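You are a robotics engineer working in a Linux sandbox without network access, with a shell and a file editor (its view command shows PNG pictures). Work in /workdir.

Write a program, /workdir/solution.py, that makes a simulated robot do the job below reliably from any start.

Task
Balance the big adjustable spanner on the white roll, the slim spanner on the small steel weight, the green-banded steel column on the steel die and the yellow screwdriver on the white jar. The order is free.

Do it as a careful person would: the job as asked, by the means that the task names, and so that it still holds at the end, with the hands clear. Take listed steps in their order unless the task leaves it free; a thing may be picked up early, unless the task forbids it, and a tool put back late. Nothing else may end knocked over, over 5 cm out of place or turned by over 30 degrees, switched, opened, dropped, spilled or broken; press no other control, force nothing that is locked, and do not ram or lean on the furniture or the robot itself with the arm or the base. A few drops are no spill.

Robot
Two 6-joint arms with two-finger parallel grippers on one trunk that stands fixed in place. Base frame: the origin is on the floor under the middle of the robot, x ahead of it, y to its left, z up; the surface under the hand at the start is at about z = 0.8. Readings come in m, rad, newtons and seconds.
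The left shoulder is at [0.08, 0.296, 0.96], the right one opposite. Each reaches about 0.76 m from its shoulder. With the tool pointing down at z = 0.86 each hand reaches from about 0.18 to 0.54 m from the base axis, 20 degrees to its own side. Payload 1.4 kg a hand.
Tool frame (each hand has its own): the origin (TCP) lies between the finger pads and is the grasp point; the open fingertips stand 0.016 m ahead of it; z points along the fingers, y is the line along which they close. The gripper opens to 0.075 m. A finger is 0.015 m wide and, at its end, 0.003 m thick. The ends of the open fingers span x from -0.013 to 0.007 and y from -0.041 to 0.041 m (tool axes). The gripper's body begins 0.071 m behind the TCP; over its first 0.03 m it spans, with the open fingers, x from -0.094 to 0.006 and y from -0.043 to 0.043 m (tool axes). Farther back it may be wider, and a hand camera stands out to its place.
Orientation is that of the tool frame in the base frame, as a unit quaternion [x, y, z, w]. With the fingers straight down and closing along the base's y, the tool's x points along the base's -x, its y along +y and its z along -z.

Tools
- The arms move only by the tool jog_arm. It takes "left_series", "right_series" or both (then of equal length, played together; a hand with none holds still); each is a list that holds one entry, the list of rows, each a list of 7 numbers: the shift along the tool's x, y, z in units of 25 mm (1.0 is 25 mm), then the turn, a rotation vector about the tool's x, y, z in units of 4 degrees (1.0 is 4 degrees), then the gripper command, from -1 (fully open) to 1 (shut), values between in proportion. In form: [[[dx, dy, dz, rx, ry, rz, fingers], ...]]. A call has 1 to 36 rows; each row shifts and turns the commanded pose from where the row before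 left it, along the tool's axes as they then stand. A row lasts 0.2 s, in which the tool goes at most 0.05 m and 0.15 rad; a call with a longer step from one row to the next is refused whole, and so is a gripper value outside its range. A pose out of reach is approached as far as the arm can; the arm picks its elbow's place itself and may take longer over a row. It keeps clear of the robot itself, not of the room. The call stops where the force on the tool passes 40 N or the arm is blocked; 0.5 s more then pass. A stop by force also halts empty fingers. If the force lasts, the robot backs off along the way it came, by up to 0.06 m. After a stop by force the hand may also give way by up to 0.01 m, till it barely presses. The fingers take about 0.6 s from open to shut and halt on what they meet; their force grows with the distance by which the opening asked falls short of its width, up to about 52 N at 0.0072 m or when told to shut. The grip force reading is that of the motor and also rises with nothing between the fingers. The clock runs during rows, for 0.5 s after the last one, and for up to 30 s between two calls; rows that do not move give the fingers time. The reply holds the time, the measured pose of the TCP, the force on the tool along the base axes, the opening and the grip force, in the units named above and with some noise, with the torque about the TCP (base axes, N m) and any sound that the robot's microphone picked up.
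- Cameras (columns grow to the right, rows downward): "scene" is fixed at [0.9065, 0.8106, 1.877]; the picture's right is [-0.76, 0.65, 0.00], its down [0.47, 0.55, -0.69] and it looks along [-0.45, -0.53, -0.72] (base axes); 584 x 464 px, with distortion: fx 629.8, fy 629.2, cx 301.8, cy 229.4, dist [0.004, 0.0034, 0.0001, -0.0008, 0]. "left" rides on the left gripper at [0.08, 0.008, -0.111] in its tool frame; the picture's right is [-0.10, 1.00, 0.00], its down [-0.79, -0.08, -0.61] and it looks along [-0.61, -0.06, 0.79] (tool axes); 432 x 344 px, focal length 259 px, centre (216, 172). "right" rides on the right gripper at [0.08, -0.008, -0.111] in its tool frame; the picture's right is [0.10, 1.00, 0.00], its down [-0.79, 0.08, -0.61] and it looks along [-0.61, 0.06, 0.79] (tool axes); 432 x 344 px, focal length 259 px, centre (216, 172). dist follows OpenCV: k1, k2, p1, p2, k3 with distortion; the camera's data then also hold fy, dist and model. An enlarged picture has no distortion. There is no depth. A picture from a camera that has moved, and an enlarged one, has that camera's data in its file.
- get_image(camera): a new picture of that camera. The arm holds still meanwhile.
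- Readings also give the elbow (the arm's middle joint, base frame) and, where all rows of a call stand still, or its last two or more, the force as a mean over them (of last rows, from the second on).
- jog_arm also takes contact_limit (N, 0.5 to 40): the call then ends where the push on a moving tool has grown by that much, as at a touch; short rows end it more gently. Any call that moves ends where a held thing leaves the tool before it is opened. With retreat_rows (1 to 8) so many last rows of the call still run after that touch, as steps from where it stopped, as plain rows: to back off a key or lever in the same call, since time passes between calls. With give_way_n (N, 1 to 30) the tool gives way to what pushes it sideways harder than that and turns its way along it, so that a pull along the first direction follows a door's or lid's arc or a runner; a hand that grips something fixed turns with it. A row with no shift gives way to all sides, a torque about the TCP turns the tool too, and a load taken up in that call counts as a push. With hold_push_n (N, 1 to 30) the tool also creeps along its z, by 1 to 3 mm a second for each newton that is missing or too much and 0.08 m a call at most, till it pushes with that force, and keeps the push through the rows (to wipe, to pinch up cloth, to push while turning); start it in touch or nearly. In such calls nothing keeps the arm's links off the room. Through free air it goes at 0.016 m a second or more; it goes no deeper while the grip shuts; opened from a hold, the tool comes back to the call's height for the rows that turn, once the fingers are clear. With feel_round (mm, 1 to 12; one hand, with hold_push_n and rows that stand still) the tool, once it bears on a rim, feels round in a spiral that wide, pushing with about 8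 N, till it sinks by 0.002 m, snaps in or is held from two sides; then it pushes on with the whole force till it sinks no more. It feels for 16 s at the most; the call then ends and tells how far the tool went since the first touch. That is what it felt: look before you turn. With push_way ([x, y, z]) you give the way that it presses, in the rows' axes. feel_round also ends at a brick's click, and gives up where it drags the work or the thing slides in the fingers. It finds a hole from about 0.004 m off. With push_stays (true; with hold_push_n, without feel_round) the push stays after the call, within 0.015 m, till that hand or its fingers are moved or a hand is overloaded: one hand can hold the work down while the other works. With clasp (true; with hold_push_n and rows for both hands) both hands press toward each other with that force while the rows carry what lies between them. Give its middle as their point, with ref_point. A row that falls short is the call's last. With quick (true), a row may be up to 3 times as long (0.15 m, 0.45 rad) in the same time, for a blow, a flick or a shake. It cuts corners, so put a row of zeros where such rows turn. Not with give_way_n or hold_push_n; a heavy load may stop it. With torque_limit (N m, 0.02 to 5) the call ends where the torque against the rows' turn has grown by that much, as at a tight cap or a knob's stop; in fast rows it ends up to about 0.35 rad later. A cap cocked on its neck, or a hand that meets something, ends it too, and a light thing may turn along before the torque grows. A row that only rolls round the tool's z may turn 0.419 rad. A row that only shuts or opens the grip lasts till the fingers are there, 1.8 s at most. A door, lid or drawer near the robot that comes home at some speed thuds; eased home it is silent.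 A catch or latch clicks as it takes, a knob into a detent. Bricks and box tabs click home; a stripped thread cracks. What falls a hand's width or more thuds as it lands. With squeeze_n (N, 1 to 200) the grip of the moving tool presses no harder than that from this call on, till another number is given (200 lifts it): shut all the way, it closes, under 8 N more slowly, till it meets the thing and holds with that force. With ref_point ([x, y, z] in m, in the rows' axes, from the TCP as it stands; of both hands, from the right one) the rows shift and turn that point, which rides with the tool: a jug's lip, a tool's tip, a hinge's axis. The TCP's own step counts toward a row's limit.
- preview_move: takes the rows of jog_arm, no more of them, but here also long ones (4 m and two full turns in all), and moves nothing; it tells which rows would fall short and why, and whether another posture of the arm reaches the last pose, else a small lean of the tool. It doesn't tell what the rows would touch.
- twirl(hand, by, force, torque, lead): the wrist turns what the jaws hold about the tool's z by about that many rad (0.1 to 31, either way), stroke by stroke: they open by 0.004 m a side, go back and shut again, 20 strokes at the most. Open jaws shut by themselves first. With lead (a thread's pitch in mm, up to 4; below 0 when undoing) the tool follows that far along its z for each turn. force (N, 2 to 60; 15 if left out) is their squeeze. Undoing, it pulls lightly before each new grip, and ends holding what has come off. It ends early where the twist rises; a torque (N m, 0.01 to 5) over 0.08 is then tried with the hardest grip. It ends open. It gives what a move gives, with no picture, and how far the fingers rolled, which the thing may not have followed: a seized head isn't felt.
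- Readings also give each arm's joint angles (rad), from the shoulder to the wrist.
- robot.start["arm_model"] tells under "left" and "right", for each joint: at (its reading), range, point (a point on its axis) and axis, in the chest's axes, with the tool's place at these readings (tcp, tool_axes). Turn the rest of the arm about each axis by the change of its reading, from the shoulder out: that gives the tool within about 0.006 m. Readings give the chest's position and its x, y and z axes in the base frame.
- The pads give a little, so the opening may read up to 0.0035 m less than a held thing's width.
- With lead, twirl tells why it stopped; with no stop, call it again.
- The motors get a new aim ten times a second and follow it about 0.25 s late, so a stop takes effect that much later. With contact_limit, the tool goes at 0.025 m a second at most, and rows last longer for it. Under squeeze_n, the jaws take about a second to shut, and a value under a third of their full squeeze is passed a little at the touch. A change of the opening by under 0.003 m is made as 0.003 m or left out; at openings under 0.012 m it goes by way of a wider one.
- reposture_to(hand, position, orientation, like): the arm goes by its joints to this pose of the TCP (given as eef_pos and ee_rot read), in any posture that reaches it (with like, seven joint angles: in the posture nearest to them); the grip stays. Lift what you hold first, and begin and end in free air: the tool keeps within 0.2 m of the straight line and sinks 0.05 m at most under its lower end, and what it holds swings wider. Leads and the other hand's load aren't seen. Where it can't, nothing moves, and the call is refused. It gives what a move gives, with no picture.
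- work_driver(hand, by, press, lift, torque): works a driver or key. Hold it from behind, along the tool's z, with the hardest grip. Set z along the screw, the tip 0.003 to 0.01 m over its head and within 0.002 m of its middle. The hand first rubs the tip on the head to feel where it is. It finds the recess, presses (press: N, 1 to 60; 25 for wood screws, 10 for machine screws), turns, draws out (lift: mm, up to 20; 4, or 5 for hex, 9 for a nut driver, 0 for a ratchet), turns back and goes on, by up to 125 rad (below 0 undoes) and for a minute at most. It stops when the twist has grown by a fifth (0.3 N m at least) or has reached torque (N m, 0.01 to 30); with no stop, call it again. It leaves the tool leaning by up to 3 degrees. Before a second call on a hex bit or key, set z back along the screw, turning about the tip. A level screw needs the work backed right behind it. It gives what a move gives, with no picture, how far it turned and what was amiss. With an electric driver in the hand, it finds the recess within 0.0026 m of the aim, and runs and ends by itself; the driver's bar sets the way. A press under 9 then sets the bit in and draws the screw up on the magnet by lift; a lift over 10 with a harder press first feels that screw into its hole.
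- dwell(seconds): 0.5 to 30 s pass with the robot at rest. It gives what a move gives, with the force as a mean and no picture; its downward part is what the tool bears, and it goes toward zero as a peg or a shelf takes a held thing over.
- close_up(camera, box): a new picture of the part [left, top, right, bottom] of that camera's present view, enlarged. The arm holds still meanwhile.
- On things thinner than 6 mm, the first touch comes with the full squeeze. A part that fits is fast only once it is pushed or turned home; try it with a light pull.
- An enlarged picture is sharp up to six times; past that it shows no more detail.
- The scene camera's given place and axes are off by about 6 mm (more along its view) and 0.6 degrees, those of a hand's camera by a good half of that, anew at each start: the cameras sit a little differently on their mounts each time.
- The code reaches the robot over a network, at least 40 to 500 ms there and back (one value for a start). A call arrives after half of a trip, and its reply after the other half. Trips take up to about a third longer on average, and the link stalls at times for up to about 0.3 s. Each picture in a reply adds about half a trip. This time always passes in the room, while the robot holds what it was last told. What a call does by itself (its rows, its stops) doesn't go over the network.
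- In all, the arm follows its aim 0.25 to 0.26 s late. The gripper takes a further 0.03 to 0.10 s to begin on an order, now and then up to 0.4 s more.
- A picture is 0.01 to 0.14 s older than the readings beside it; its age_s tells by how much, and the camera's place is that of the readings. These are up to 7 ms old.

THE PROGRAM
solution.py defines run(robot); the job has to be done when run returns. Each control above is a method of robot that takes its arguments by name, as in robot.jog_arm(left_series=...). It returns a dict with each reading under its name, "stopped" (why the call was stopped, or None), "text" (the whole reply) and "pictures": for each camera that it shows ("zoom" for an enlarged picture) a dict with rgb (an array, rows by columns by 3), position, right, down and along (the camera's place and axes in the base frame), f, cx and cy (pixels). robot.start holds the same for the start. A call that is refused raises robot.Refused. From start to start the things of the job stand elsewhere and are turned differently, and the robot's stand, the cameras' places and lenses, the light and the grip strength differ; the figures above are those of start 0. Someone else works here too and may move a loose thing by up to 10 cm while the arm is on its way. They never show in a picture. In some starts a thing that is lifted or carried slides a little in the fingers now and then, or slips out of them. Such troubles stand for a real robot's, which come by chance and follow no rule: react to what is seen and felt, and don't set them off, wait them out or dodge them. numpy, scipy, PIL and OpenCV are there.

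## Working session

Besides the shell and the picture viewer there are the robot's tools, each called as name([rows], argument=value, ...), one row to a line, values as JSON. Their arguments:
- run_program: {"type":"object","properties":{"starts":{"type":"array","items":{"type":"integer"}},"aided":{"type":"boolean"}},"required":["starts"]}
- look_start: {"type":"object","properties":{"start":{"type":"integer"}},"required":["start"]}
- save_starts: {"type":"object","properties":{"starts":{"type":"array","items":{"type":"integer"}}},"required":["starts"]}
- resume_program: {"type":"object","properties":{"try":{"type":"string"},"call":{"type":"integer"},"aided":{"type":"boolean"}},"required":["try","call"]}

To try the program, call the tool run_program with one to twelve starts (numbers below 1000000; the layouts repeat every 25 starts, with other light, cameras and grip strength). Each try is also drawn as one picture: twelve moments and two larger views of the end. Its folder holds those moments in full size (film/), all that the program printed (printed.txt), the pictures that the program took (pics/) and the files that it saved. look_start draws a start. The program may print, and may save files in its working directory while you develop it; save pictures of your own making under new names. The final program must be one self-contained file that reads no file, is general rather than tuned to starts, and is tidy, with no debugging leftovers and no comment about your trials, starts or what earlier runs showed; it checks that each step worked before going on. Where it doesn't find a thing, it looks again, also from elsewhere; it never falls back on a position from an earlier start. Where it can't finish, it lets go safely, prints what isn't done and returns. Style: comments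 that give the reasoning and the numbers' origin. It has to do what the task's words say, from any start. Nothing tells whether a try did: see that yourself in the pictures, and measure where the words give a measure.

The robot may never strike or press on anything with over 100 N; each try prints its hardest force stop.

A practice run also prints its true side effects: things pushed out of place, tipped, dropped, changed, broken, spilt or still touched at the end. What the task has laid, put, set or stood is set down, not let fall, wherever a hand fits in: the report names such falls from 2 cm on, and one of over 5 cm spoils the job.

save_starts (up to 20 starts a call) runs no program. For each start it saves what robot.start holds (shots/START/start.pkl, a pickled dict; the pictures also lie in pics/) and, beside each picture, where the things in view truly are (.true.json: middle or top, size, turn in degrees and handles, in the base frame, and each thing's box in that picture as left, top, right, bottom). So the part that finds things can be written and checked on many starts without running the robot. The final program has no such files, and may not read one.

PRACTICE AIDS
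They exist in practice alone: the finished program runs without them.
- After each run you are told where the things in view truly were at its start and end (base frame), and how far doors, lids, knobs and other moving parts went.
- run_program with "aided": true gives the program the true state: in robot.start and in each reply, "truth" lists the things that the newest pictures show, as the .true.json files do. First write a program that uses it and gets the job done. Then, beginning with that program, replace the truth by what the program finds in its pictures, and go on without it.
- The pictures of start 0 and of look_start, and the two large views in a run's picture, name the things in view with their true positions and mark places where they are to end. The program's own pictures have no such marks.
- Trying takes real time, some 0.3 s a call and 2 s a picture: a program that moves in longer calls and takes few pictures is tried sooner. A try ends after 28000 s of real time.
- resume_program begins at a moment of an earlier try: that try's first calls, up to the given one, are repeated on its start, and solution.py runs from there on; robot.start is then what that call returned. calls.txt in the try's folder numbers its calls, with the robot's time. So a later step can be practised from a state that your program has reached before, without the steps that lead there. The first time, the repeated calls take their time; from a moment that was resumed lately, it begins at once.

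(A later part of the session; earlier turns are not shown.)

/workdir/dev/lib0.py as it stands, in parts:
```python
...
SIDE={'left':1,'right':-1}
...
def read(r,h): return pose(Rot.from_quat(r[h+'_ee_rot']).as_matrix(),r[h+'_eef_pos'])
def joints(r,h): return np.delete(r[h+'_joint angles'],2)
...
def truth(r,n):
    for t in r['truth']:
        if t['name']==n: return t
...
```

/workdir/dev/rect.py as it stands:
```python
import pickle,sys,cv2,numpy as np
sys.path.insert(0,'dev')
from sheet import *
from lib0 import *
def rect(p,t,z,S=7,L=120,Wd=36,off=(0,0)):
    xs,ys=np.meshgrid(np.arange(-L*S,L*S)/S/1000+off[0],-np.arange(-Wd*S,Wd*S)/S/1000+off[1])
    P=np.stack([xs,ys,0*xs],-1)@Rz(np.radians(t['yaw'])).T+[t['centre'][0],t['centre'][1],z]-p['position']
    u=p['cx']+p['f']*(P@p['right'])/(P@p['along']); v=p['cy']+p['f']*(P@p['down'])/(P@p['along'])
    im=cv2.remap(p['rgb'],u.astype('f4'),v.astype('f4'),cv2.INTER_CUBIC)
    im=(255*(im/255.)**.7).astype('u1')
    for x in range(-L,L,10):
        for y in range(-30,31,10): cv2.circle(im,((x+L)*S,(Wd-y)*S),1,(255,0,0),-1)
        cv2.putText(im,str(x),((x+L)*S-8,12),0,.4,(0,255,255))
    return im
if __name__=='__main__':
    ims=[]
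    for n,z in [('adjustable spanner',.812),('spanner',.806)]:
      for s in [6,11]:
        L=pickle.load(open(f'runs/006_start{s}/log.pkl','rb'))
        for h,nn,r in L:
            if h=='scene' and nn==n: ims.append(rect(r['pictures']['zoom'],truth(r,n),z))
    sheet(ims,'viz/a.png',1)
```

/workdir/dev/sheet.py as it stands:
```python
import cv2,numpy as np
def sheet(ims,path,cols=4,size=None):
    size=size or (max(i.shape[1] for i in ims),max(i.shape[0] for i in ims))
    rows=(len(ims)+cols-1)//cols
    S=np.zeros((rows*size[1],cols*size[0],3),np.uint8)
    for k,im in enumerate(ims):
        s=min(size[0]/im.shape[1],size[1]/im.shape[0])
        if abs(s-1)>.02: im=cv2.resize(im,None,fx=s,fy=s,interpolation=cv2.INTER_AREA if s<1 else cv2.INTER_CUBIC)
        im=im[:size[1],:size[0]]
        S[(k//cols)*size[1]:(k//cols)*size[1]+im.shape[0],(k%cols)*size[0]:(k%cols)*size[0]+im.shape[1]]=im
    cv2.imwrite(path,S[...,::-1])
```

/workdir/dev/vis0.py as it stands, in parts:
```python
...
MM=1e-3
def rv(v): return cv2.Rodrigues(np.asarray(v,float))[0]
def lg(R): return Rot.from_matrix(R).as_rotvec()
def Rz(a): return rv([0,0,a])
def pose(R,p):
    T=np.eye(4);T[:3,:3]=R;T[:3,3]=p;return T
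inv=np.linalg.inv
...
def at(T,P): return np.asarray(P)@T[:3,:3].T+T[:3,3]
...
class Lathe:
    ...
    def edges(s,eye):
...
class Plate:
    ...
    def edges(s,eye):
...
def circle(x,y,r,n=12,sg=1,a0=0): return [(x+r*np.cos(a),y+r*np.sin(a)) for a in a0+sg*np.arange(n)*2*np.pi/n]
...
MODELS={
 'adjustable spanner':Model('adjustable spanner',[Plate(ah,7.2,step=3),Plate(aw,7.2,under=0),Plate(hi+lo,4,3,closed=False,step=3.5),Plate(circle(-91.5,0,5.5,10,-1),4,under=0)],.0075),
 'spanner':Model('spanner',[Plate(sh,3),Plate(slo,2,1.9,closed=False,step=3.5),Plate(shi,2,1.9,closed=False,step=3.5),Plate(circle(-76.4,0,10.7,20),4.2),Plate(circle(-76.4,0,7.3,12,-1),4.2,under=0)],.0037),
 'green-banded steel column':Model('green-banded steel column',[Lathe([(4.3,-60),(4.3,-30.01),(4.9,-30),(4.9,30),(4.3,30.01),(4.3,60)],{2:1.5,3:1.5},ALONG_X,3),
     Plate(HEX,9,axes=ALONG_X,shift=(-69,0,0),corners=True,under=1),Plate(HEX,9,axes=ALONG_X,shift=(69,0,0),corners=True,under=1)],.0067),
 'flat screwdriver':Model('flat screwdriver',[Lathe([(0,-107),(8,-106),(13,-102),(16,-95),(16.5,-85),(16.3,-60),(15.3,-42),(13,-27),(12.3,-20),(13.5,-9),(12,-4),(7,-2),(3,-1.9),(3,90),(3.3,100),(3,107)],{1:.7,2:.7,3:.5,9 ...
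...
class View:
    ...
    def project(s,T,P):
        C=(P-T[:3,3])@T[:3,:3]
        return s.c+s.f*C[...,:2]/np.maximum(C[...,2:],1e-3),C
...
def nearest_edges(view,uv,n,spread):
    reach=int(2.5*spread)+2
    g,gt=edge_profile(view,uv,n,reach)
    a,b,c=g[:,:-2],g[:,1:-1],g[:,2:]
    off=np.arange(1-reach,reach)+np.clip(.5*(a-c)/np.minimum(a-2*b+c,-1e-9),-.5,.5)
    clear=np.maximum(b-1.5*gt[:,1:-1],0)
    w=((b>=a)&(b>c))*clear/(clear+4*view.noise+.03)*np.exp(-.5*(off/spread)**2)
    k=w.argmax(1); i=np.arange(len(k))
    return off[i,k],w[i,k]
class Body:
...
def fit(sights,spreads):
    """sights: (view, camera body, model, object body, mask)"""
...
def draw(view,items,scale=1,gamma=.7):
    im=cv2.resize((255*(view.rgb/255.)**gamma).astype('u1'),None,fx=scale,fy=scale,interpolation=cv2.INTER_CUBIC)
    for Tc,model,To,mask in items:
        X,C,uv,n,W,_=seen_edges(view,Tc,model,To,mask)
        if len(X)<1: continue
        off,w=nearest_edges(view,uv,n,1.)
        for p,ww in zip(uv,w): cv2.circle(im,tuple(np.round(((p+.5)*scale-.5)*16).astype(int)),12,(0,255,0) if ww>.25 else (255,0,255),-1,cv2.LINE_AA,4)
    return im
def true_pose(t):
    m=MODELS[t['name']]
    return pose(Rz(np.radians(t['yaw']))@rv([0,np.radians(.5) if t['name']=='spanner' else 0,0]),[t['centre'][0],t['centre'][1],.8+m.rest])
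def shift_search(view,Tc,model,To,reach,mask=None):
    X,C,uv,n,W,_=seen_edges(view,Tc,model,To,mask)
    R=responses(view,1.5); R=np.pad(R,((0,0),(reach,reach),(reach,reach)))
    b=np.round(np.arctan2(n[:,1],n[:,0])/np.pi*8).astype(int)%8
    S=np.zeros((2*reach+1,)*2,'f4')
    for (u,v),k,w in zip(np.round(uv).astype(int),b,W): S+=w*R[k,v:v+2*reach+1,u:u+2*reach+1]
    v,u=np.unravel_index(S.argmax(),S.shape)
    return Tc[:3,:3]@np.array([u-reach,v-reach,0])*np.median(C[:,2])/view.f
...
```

View /workdir/viz/a.png

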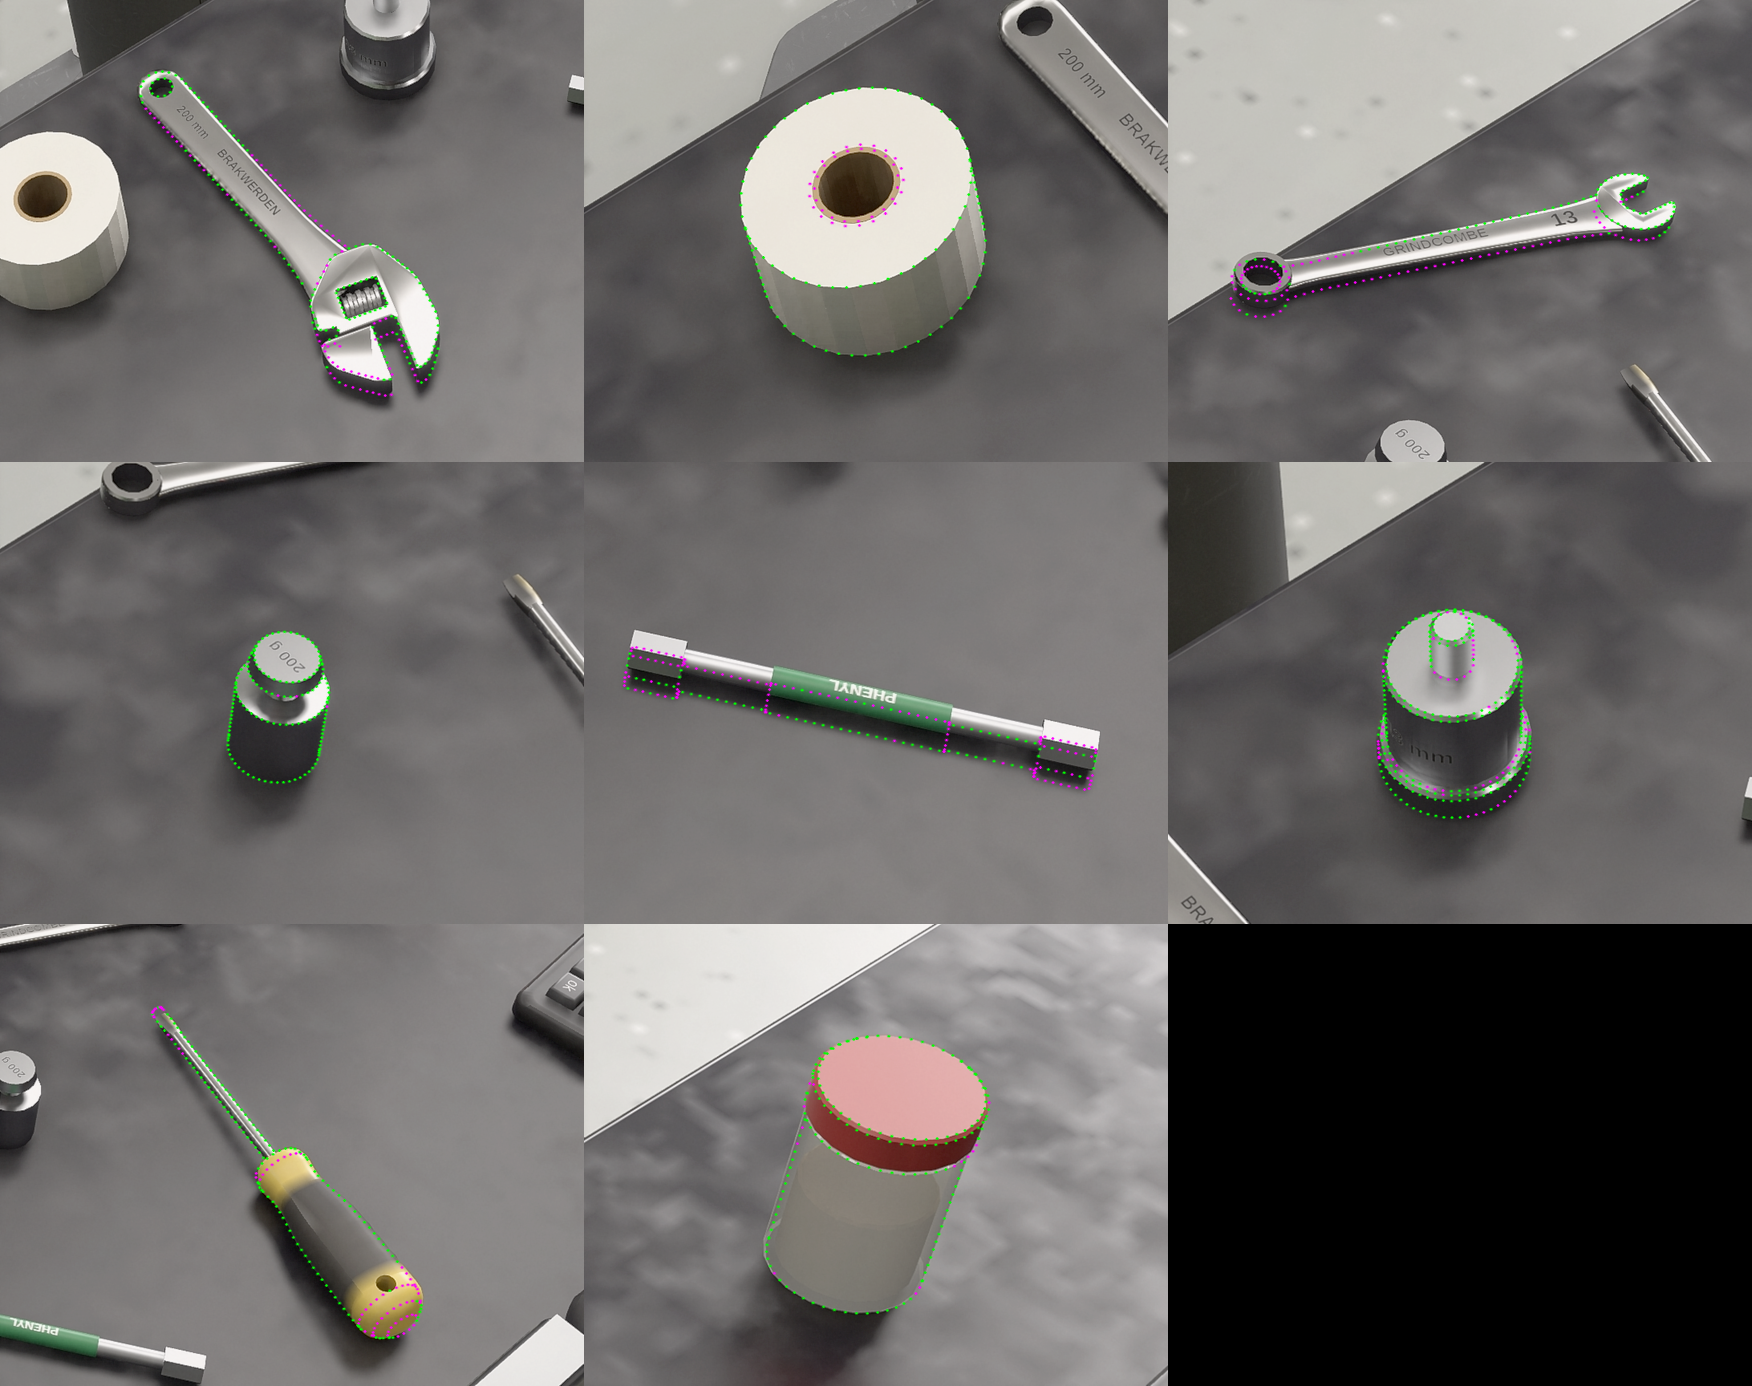

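```bash
cd /workdir; python3 - <<'E'
s=open('dev/vis0.py').read()
s=s[:s.index('def shift_search')]
s=s.replace("""    clear=np.maximum(b-1.5*gt[:,1:-1],0)
    w=((b>=a)&(b>c))*clear/(clear+4*view.noise+.03)*np.exp(-.5*(off/spread)**2)
""","""    side=np.minimum(np.roll(b,3,1),np.roll(b,-3,1))
    clear=np.maximum(b-1.5*gt[:,1:-1]-side,0)
    w=((b>=a)&(b>c))*clear/(clear+4*view.noise+.1)*np.exp(-.5*(off/spread)**2)
""").replace("reach=int(2.5*spread)+2","reach=int(2.5*spread)+5")
s+='''
def ramp(x,a,b): return np.clip((x-a)/(b-a),0,1)
def responses(view):
    if hasattr(view,'_r'): return view._r
    out=[]
    xx,xy,yy=((a*b).sum(2) for a,b in ((view.gx,view.gx),(view.gx,view.gy),(view.gy,view.gy)))
    for a in np.arange(8)*np.pi/8:
        c,s=np.cos(a),np.sin(a)
        gn=np.sqrt(np.maximum(c*c*xx+2*c*s*xy+s*s*yy,0)).astype('f4'); gt=np.sqrt(np.maximum(xx+yy-gn*gn,0))
        cl=np.maximum(gn-1.5*gt-.7*cv2.GaussianBlur(gn,(0,0),3),0)
        out.append(cl/(cl+4*view.noise+.2))
    r,g,b=cv2.split(cv2.GaussianBlur(view.rgb.astype('f4'),(0,0),1)+10)
    out+=[ramp((g-np.maximum(r,b))/g,.04,.16),ramp((np.minimum(r,g)-b)/g,.22,.4),ramp((r-np.maximum(g,b))/r,.17,.3),ramp(np.minimum(g,r)/np.median(g),1.1,1.6)]
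    view._r=out
    return out
GREEN,YELLOW,RED,WHITE=8,9,10,11
MARKS={'green-banded steel column':(GREEN,[(x,y,0) for x in(-26,-18,18,26) for y in (-2,2)]),
 'flat screwdriver':(YELLOW,[(x,y,0) for x in(-99,-16,-9) for y in (-7,7)]),
 'blending jar':(RED,[(x,y,85) for x,y in circle(0,0,24,8)]),
 'label roll':(WHITE,[(x,y,40) for x,y in circle(0,0,24,8)])}
def blurred(view,size,mask=None):
    k=max(1,int(round(size/2)))*2+1 if size>1.5 else 1
    R=[cv2.GaussianBlur(cv2.dilate(r,np.ones((k,k),'u1')) if i<8 else r,(0,0),max(.6,size*.45)) for i,r in enumerate(responses(view))]
    if mask is not None: R=[np.where(mask>0,np.float32(.15),r) for r in R]
    return R
def template(view,Tc,model,To):
    P,D,W=model.edges(at(inv(To),Tc[:3,3]))
    X=at(To,P); uv,C=view.project(Tc,X)
    d=view.project(Tc,X+1e-4*D@To[:3,:3].T)[0]-uv
    W=W*np.clip(np.linalg.norm(d,axis=1)/(1e-4*view.f/np.maximum(C[:,2],1e-3)),0,1); W/=W.sum()
    ch=np.round(np.arctan2(-d[:,0],d[:,1])/np.pi*8).astype(int)%8
    if model.name in MARKS:
        c,M=MARKS[model.name]
        X=np.vstack([X,at(To,np.array(M)*MM)]); ch=np.r_[ch,[c]*len(M)]; W=np.r_[W*.75,[.25/len(M)]*len(M)]
    return X,ch,W
def register(view,Tc,items,mask=None,reach=40,rolls=np.arange(-7.5,8,1.5)):
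    R=np.pad(np.array(blurred(view,3,mask)),((0,0),(reach,reach),(reach,reach)),constant_values=.1)
    best=[]
    for roll in rolls:
        T=Tc@pose(Rz(np.radians(roll)),[0,0,0]); S=np.zeros((2*reach+1,)*2,'f4')
        for m,To in items:
            X,ch,W=template(view,T,m,To); uv,C=view.project(T,X)
            ok=(C[:,2]>.02)&(uv>0).all(1)&(uv<[view.w-1,view.h-1]).all(1)
            for (u,v),k,w in zip(np.round(uv[ok]).astype(int),ch[ok],W[ok]): S+=w*R[k,v:v+2*reach+1,u:u+2*reach+1]
        v,u=np.unravel_index(S.argmax(),S.shape)
        best.append((S.max(),T@pose(rv(np.array([v-reach,reach-u,0])/view.f*.92),[0,0,0])))
    return [b[1] for b in sorted(best,key=lambda b:-b[0])]
def search(view,Tc,model,lo,hi,yaws,mask=None,keep=4,step=.002,z=None):
    z=.8+model.rest if z is None else z
    lo=np.array(lo,float);hi=np.array(hi,float); eye=Tc[:3,3]
    dist=np.linalg.norm(np.r_[(lo+hi)/2,z]-eye)
    R=blurred(view,step*view.f/dist,mask); pad=int(.125/step)
    n=np.ceil((hi-lo)/step).astype(int)+1; maps={}
    K=np.array([[view.f,0,view.c[0]],[0,view.f,view.c[1]],[0,0,1]])@Tc[:3,:3].T
    def plane(c,level):
        if (c,level) not in maps:
            H=K@np.c_[[step,0,0],[0,step,0],np.r_[lo-pad*step,z+level*.015]-eye]
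            maps[c,level]=cv2.warpPerspective(R[c],H,tuple(n+2*pad),flags=cv2.INTER_LINEAR|cv2.WARP_INVERSE_MAP,borderValue=.15)
        return maps[c,level]
    best=np.zeros(n[::-1],'f4'); turn=np.zeros(n[::-1])
    cuts=[np.linspace(0,k,int(k*step/(.45*dist))+2).astype(int) for k in n]
    for x0,x1 in zip(cuts[0],cuts[0][1:]):
        for y0,y1 in zip(cuts[1],cuts[1][1:]):
            c=lo+step*np.array([x0+x1,y0+y1])/2
            for yaw in yaws:
                X,ch,W=template(view,Tc,model,pose(Rz(yaw),[*c,z]))
                lev=np.round((X[:,2]-z)/.015).astype(int)
                Q=eye+(X-eye)*((z+lev*.015-eye[2])/(X[:,2]-eye[2]))[:,None]
                o=np.clip(np.round((Q[:,:2]-c)/step).astype(int),-pad,pad)+pad
                S=np.zeros((y1-y0,x1-x0),'f4')
                for (i,j),k,l,w in zip(o,ch,lev,W): S=cv2.scaleAdd(plane(k,l)[y0+j:y1+j,x0+i:x1+i],w,S)
                b=best[y0:y1,x0:x1]; turn[y0:y1,x0:x1][S>b]=yaw; np.maximum(b,S,out=b)
    out=[]
    for _ in range(keep):
        j,i=np.unravel_index(best.argmax(),best.shape)
        out.append((float(best[j,i]),pose(Rz(turn[j,i]),[*(lo+step*np.array([i,j])),z])))
        cv2.circle(best,(int(i),int(j)),3,0,-1)
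    return out
'''
open('dev/vis0.py','w').write(s)
E
cat > dev/t2.py <<'E'
import sys,pickle,time; sys.path.insert(0,'dev')
from vis0 import *
from sheet import *
import lib0
np.set_printoptions(precision=1,suppress=True,linewidth=200,formatter={'float':lambda x:'%6.1f'%x})
def fingermask(v,h):
    m=np.zeros((v.h,v.w),'u1')
    L=np.array([(150,140),(158,150),(160,262),(290,255),(283,128),(292,130),(432,255),(432,344),(0,344),(0,275)])
    if h=='right': L=np.array([(155,132),(162,150),(160,262),(282,268),(284,140),(292,140),(432,275),(432,344),(0,344),(0,262)])
    cv2.fillPoly(m,[L],1); return cv2.dilate(m,np.ones((13,13),'u1'))
out=[]
for s in map(int,sys.argv[1:]):
    L=pickle.load(open(f'runs/006_start{s}/log.pkl','rb')); ims=[]
    for h,n,r in L:
        if h!='scene' and h in r['pictures']:
            v=View(r['pictures'][h]); mask=fingermask(v,h)
            items=[(MODELS[t['name']],true_pose(t)) for t in r['truth'] if t['name'] in MODELS]
            res=[]
            for T in register(v,v.T,items,mask)[:3]:
                cam=Body(v.T,.02,5); cam.T=T
                obs=[Body(To,[.0004,.0004,.0003],.4) for m,To in items]
                q=fit([(v,cam,m,o,mask) for (m,_),o in zip(items,obs)],[4,3,3,2,2,1.5,1,1,.7,.5,.5,.3,.3])
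                res.append((sum(q),cam,obs,q))
            _,cam,obs,q=max(res,key=lambda x:x[0])
            Tr=lib0.read(r,h); Tt=cam.T@inv(v.T)@Tr
            print(s,h,n[:8].ljust(8),'tcp',(Tt[:3,3]-Tr[:3,3])*1000,'rot world',np.degrees(lg(Tt[:3,:3]@Tr[:3,:3].T)),'tool',np.degrees(lg(Tr[:3,:3].T@Tt[:3,:3])),np.degrees(lib0.joints(r,h)).round().astype(int),'%d %.1f'%(sum(x>.2 for x in q),sum(q)))
            out.append((s,h,n,Tr,Tt,v.T,cam.T,lib0.joints(r,h),q))
            ims.append(draw(v,[(cam.T,m,o.T,mask) for (m,_),o in zip(items,obs)]))
    sheet(ims,f'viz/reg{s}.png',4)
pickle.dump(out,open('dev/reg.pkl','wb'))
E
time python3 dev/t2.py 4 6 11 17
```

```text
Traceback (most recent call last):
  File "/workdir/dev/t2.py", line 25, in <module>
    Tr=lib0.read(r,h); Tt=cam.T@inv(v.T)@Tr
  File "/workdir/dev/lib0.py", line 38, in read
    def read(r,h): return pose(Rot.from_quat(r[h+'_ee_rot']).as_matrix(),r[h+'_eef_pos'])
                                             ~^^^^^^^^^^^^^
KeyError: 'left_ee_rot'

real	0m1.340s
user	0m1.433s
sys	0m0.080s
```

```bash
cd /workdir; python3 - <<'E'
import pickle,numpy as np
L=pickle.load(open('runs/006_start17/log.pkl','rb'))
print(L[12][2].keys())
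np.set_printoptions(precision=5,suppress=True)
for h in ['left','right']:
  M=[]
  for s in range(25):
    d=pickle.load(open(f'shots/{s}/start.pkl','rb')); m=d['arm_model'][h]; c=d['pictures'][h]
    from scipy.spatial.transform import Rotation as Rot
    Rt=Rot.from_quat(d[h+'_ee_rot']).as_matrix()
    M.append(np.r_[Rt.T@(c['position']-d[h+'_eef_pos']),Rt.T@c['right'],Rt.T@c['along']])
  print(np.mean(M,0),np.std(M,0))
  M=[]
  for s in range(25):
    d=pickle.load(open(f'shots/{s}/start.pkl','rb')); m=d['arm_model'][h]; c=d['pictures'][h]
    Rt=np.array(m['tool_axes']).T
    M.append(np.r_[Rt.T@(c['position']-m['tcp']-[0,0,.96]),Rt.T@c['right'],Rt.T@c['along']])
  print(np.mean(M,0),np.std(M,0))
E
```

```text
dict_keys(['stopped', 'text', 'taken', 'truth', 'pictures'])
[ 0.08029  0.00775 -0.11132 -0.09714  0.99527 -0.00012 -0.60895 -0.05932
  0.79099] [0.00075 0.00078 0.00021 0.00119 0.00012 0.00116 0.00093 0.00118 0.00074]
[ 0.08024  0.00774 -0.11133 -0.09756  0.99522 -0.00001 -0.60899 -0.05967
  0.79095] [0.0008  0.00072 0.00018 0.00098 0.00009 0.00094 0.00075 0.00087 0.00058]
[ 0.08024 -0.00789 -0.11129  0.09762  0.99523  0.00002 -0.60882  0.05972
  0.79105] [0.00043 0.00017 0.00055 0.00113 0.00012 0.0012  0.00094 0.00106 0.0007 ]
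[ 0.08034 -0.0079  -0.11126  0.09741  0.99526  0.00001 -0.609    0.05962
  0.79094] [0.00043 0.00013 0.00054 0.00095 0.00011 0.00097 0.00073 0.00082 0.00055]
```

```bash
cd /workdir; cat >> dev/lib0.py <<'E'
def mount(h):
    s=SIDE[h]; r=np.array([-.0975*s,.9952,0]); a=np.array([-.609,-.0597*s,.791])
    return pose(Rot.from_matrix(np.c_[r,np.cross(a,r),a]).as_matrix(),[.0802,.0078*s,-.1113])
E
sed -i "s/Tr=lib0.read(r,h)/Tr=v.T@inv(lib0.mount(h))/; s/lib0.joints(r,h)/lib0.ik(h,Tr)/g" dev/t2.py; time python3 dev/t2.py 4 6 11 17
```

```text
4 left blending tcp [  -3.8    5.5    6.5] rot world [  -0.3    1.4    2.5] tool [   0.5    1.1   -2.6] [28 43 51 78 90  0] 6 3.0
4 left blending tcp [  -3.4    6.2    5.8] rot world [  -0.5    1.3    2.4] tool [   0.8    0.9   -2.5] [28 45 51 77 90  0] 4 2.0
4 right label ro tcp [  -7.1   -5.8   -5.4] rot world [  -0.2   -5.0   -1.2] tool [  -1.8   -4.3    2.2] [-34  48  45  60  90   0] 1 0.5
4 right label ro tcp [  -1.1   -7.5   -4.0] rot world [   1.1   -2.4   -1.0] tool [  -1.6   -1.3    1.8] [-34  52  50  54  90   0] 1 0.5
4 right green-ba tcp [  -0.2   -5.6   -3.1] rot world [   1.1   -2.0   -2.3] tool [  -0.5   -1.9    2.6] [-12  45  48  74  90 -14] 3 1.9
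4 right green-ba tcp [  -1.1   -5.4   -3.2] rot world [   0.7   -2.5   -2.6] tool [  -0.4   -2.5    2.7] [-12  55  43  77  90 -14] 3 1.7
4 right adjustab tcp [  -2.0   -3.1   -1.9] rot world [   0.4   -1.9   -1.9] tool [  -2.0   -0.0    1.9] [-26   6 106  69  90  51] 4 2.2
4 right adjustab tcp [  -1.2   -3.1   -1.0] rot world [   0.1   -1.3   -2.2] tool [  -1.3   -0.2    2.2] [-26   8 116  55  90  52] 3 1.4
4 right pellet d tcp [  -2.1   -6.0   -2.4] rot world [   1.2   -2.4   -2.5] tool [  -1.3   -2.3    2.6] [-4 34 67 77 90  1] 5 2.8
4 right pellet d tcp [  -2.2   -5.3   -2.9] rot world [   1.3   -2.9   -2.4] tool [  -1.5   -2.8    2.4] [-4 36 71 72 90  0] 4 1.8
4 right test wei tcp [  -3.9   -2.9   -1.6] rot world [   1.5   -2.9   -1.8] tool [  -0.2   -3.3    1.8] [21 42 53 79 90  0] 4 2.0
4 right test wei tcp [  -3.6   -3.6    0.4] rot world [   0.7   -3.2   -2.1] tool [   0.5   -3.2    2.0] [21 48 55 76 90  0] 4 2.3
4 right flat scr tcp [  14.8    4.1   -4.6] rot world [   0.2    4.6   -1.1] tool [  -4.2    0.5    2.1] [ 34  49  45  60  92 -56] 3 1.0
4 right flat scr tcp [   5.6    5.1   -1.5] rot world [  -1.6    1.6   -1.3] tool [  -1.4    2.0    0.9] [ 34  53  50  55  92 -56] 2 0.8
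4 right spanner  tcp [  -5.5    0.8   -4.5] rot world [   0.8   -2.2   -2.2] tool [  -1.4   -1.9    2.1] [33 43 53 76 89 55] 4 1.9
4 right spanner  tcp [  -2.9    1.6   -2.5] rot world [  -0.3   -1.4   -2.4] tool [  -0.2   -1.4    2.4] [33 52 49 79 90 55] 3 1.7
6 left blending tcp [  -4.3    1.5    1.5] rot world [   1.8    0.0   -1.3] tool [  -1.7    0.5    1.3] [15 23 83 74 90  0] 5 2.4
6 left blending tcp [  -0.6    8.1    3.3] rot world [   1.1    0.9   -2.2] tool [  -0.8    1.1    2.2] [15 23 87 69 90  0] 4 1.6
6 left flat scr tcp [ -17.2    4.1   15.3] rot world [   0.4    0.5   -0.2] tool [  -0.1    0.6    0.3] [ 9 48 44 60 90  2] 1 0.6
6 left flat scr tcp [  -5.3    0.6   -1.3] rot world [   0.0   -0.3   -0.3] tool [   0.0   -0.3    0.3] [ 9 52 50 53 90  2] 1 0.5
6 left test wei tcp [  -4.5    4.5    1.3] rot world [   2.0    0.2   -1.3] tool [  -1.6    1.0    1.4] [26 43 52 79 90  0] 5 2.3
6 left test wei tcp [  -3.3    4.3    2.7] rot world [   2.4    0.2   -1.6] tool [  -2.0    1.2    1.7] [26 49 53 76 90  0] 4 1.5
6 left spanner  tcp [  -4.8    3.4    1.5] rot world [   3.1   -0.0   -1.0] tool [  -2.6    1.1    1.5] [34 46 46 76 90 13] 6 2.7
6 left spanner  tcp [  -3.0    5.3   -0.0] rot world [   2.4    0.6   -1.6] tool [  -1.8    1.5    1.7] [34 53 47 74 90 13] 3 1.5
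6 right label ro tcp [  -0.9   -6.8   -0.3] rot world [  -1.0   -1.3    0.6] tool [   0.3   -1.6   -0.6] [-29  36  63  77  90   0] 2 1.0
6 right label ro tcp [  -1.1   -4.9    0.1] rot world [  -2.0   -1.2    0.8] tool [   1.2   -2.0   -0.8] [-29  41  69  70  90   0] 2 1.0
6 right green-ba tcp [  -5.6   -5.3    9.3] rot world [   0.6   -1.9    0.8] tool [  -2.0   -0.3   -0.6] [-5 44 50 74 89 57] 2 1.2
6 right green-ba tcp [  -3.9   -6.0   12.8] rot world [   2.6   -0.8    0.9] tool [  -1.9    2.0   -0.6] [-5 51 50 72 89 57] 2 1.2
6 right pellet d tcp [  -3.2   -0.6    4.7] rot world [  -0.3   -4.0    0.3] tool [   1.3   -3.8   -0.6] [17 45 48 71 90  0] 3 1.6
6 right pellet d tcp [  -1.0   -1.2    5.3] rot world [  -0.2   -3.4    0.2] tool [   1.2   -3.2   -0.4] [17 49 49 70 90  0] 4 2.1
6 right adjustab tcp [  -1.3    5.5    5.3] rot world [   0.6   -3.6    0.1] tool [   3.6    0.5   -0.0] [ 29  25  82  74  90 -78] 4 2.3
6 right adjustab tcp [   0.5    6.2    5.6] rot world [   0.0   -2.9    0.0] tool [   2.8    0.8   -0.0] [ 29  25  93  61  90 -78] 3 1.7
11 left blending tcp [   0.3   -8.8   -0.1] rot world [   0.1    2.1   -3.0] tool [  -0.8    2.0    3.0] [-20  33  68  78  90   0] 4 1.9
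11 left blending tcp [  -0.2   -9.2    0.2] rot world [   0.2    2.1   -3.0] tool [  -0.9    2.0    3.0] [-20  34  71  74  90   0] 4 2.0
11 left flat scr tcp [  -2.4   -2.7    0.8] rot world [   2.6    2.9   -2.4] tool [   2.6    2.1    3.1] [  0  48  45  71  91 -84] 4 2.1
11 left flat scr tcp [   3.4   -3.2   -4.5] rot world [  -2.1    5.0   -2.2] tool [  -5.2    2.0    1.9] [-10  55  44  71  89  85] 3 1.6
11 left spanner  tcp [   0.3    2.4    3.9] rot world [   2.5    2.5   -2.2] tool [   2.5    2.4    2.3] [ 17  34  68  76  90 -74] 5 2.6
11 left spanner  tcp [  -0.6    3.8    3.6] rot world [   2.1    2.2   -2.4] tool [   2.2    2.0    2.4] [ 17  36  77  67  90 -74] 4 1.6
11 left test wei tcp [  -3.7   -3.0   -4.3] rot world [   3.4    2.8   -1.5] tool [  -1.7    3.5    2.7] [11 46 48 55 90 -1] 2 1.0
11 left test wei tcp [  -5.8   -1.4   -3.5] rot world [   3.2    2.0   -1.3] tool [  -2.0    2.5    2.4] [11 54 47 55 90  0] 3 1.3
11 left green-ba tcp [   2.0    4.5   -4.4] rot world [   2.1    0.3    3.4] tool [  -3.6   -0.3   -1.8] [19 49 46 51 89 19] 2 0.9
11 left green-ba tcp [  -2.3    1.8   -6.2] rot world [   4.0    2.0   -1.3] tool [  -3.0    2.3    2.7] [19 53 49 47 89 19] 3 1.4
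11 left pellet d tcp [   0.3    4.0  -11.4] rot world [   4.2    1.2   -1.8] tool [  -1.4    3.2    3.2] [31 48 50 47 90  0] 3 1.4
11 left pellet d tcp [  -0.5    5.2   -8.2] rot world [   4.3    1.5   -1.6] tool [  -1.6    3.6    2.9] [31 51 48 48 90  0] 3 1.5
11 right label ro tcp [  -3.6   -3.4  -11.0] rot world [  -0.3    4.6   -0.3] tool [   0.2    4.6    0.3] [ 1 48 43 73 90  0] 1 0.6
11 right label ro tcp [  -4.5   -3.2   -7.7] rot world [  -0.1    4.6   -0.3] tool [   0.0    4.6    0.3] [ 1 54 44 71 90  0] 1 0.6
11 right adjustab tcp [   8.4  -14.4   -6.7] rot world [  -3.0    4.0    0.3] tool [  -3.9    3.0   -0.4] [ 37  41  57  77  90 -52] 4 1.9
11 right adjustab tcp [   7.6  -11.0   -4.1] rot world [  -4.3    3.7    0.3] tool [  -3.6    4.4   -0.3] [ 37  46  59  74  90 -52] 3 1.4
17 left blending tcp [   0.5   -5.0   -0.4] rot world [  -0.8   -0.7   -0.3] tool [   1.0   -0.3    0.2] [-24  37  62  79  90   0] 1 0.7
17 left blending tcp [   0.9   -4.9    0.2] rot world [  -0.8   -0.6   -0.2] tool [   1.0   -0.2    0.2] [-24  39  62  78  90   0] 1 0.7
17 left spanner  tcp [   1.8    3.8    2.3] rot world [  -0.6    1.3    0.8] tool [  -1.0    1.1   -0.8] [ 12  11 100  70  90  78] 4 2.5
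17 left spanner  tcp [   1.5    3.2    2.0] rot world [  -0.3    1.0    0.9] tool [  -0.8    0.7   -0.9] [ 12  12 111  57  90  79] 3 1.7
17 left flat scr tcp [   6.6   -0.6   -1.8] rot world [   0.3    3.9    0.9] tool [   0.4    3.8   -1.1] [15 44 50 66 90 -1] 2 1.0
17 left flat scr tcp [   4.0   -1.7    2.3] rot world [   1.5    4.9    1.3] tool [  -0.4    5.2   -1.2] [16 52 49 65 90 -1] 3 1.5
17 left test wei tcp [   1.1    1.1   -0.8] rot world [   1.1    1.5    1.0] tool [  -0.3    1.9   -1.0] [29 41 56 75 90 -1] 5 2.7
17 left test wei tcp [   2.3    2.1    0.4] rot world [   1.1    1.4    1.0] tool [  -0.2    1.7   -1.0] [30 50 53 77 90  0] 5 2.5
17 left green-ba tcp [   0.9    7.4    5.4] rot world [  -1.7    3.5   -0.6] tool [  -0.7    3.7   -0.9] [27 49 45 60 88 63] 2 1.0
17 left green-ba tcp [   0.3    4.5    9.9] rot world [  -1.9    5.6   -1.2] tool [  -1.7    5.8   -0.6] [27 53 50 55 88 63] 2 1.2
17 right label ro tcp [   4.6   -3.3   -2.4] rot world [   0.5   -1.6    0.1] tool [  -0.4   -1.6   -0.1] [ 4 21 86 73 89  0] 4 2.1
17 right label ro tcp [   3.8   -1.6   -2.0] rot world [   0.2   -1.9    0.3] tool [  -0.1   -1.9   -0.3] [ 3 23 96 60 89  0] 4 2.1
17 right adjustab tcp [   5.7   -3.8   -2.0] rot world [   1.0   -0.8    0.1] tool [  -0.9   -0.9   -0.1] [14 36 63 79 90 12] 5 2.5
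17 right adjustab tcp [   3.2   -2.8   -1.9] rot world [   0.7   -1.4    0.0] tool [  -0.7   -1.4   -0.0] [14 39 72 69 90 12] 4 2.1
17 right pellet d tcp [   3.4    2.0   -2.7] rot world [   0.5   -1.7   -0.1] tool [   0.5   -1.7    0.0] [31 37 62 79 90  0] 5 2.3
17 right pellet d tcp [   3.9    0.2   -0.7] rot world [   1.0   -1.2   -0.2] tool [  -0.3   -1.5    0.2] [31 39 66 74 90  0] 4 1.8
real	0m52.134s
user	0m51.980s
sys	0m0.316s
```

View /workdir/viz/reg11.png

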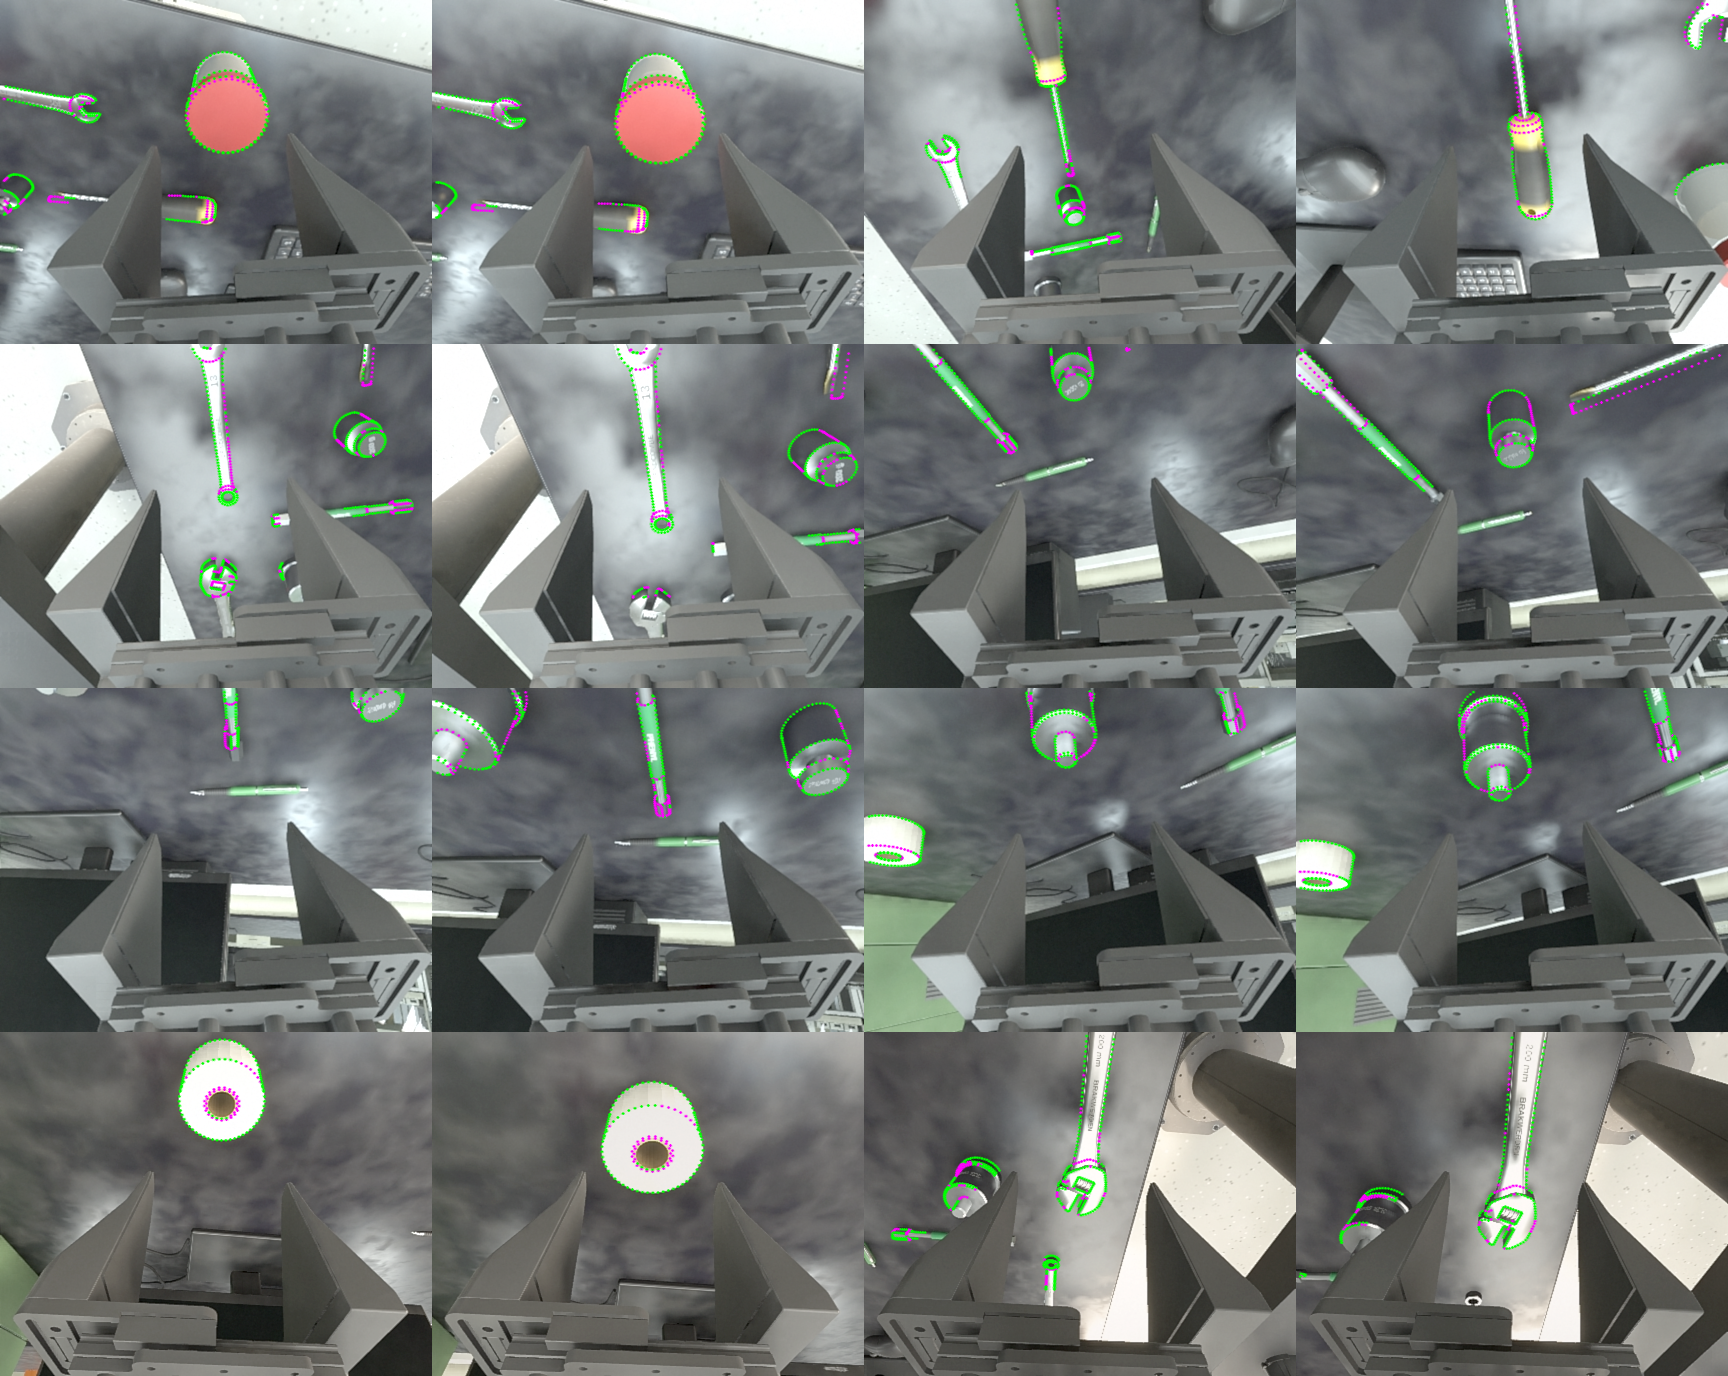

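```bash
cd /workdir; python3 - <<'E'
import sys; sys.path.insert(0,'dev')
from rect import *
ims=[]
for s in [4,17]:
    L=pickle.load(open(f'runs/006_start{s}/log.pkl','rb'))
    for h,nn,r in L:
        if h=='scene' and nn=='flat screwdriver':
            p=r['pictures']['zoom'];t=truth(r,nn); d=Rz(-np.radians(t['yaw']))@(p['position']-t['centre']); print(d)
            ims.append(rect(p,t,.815,Wd=30))
for s in [4,6,11,17]:
    L=pickle.load(open(f'runs/006_start{s}/log.pkl','rb'))
    ims2=[r['pictures']['zoom']['rgb'] for h,nn,r in L if nn=='flat screwdriver' and 'zoom' in r['pictures'] and h!='scene']
    if s==4: row=[]
    row+=ims2
ims.append(np.hstack([i[:344,:420] for i in row if i.shape[0]>=340 and i.shape[1]>=420 for i in [cv2.resize(i,(432,344))]]))
sheet(ims,'viz/a.png',1)
E
```

```text
[-0.6481  0.0021  0.6879]
[-0.486   0.49    0.8125]
```

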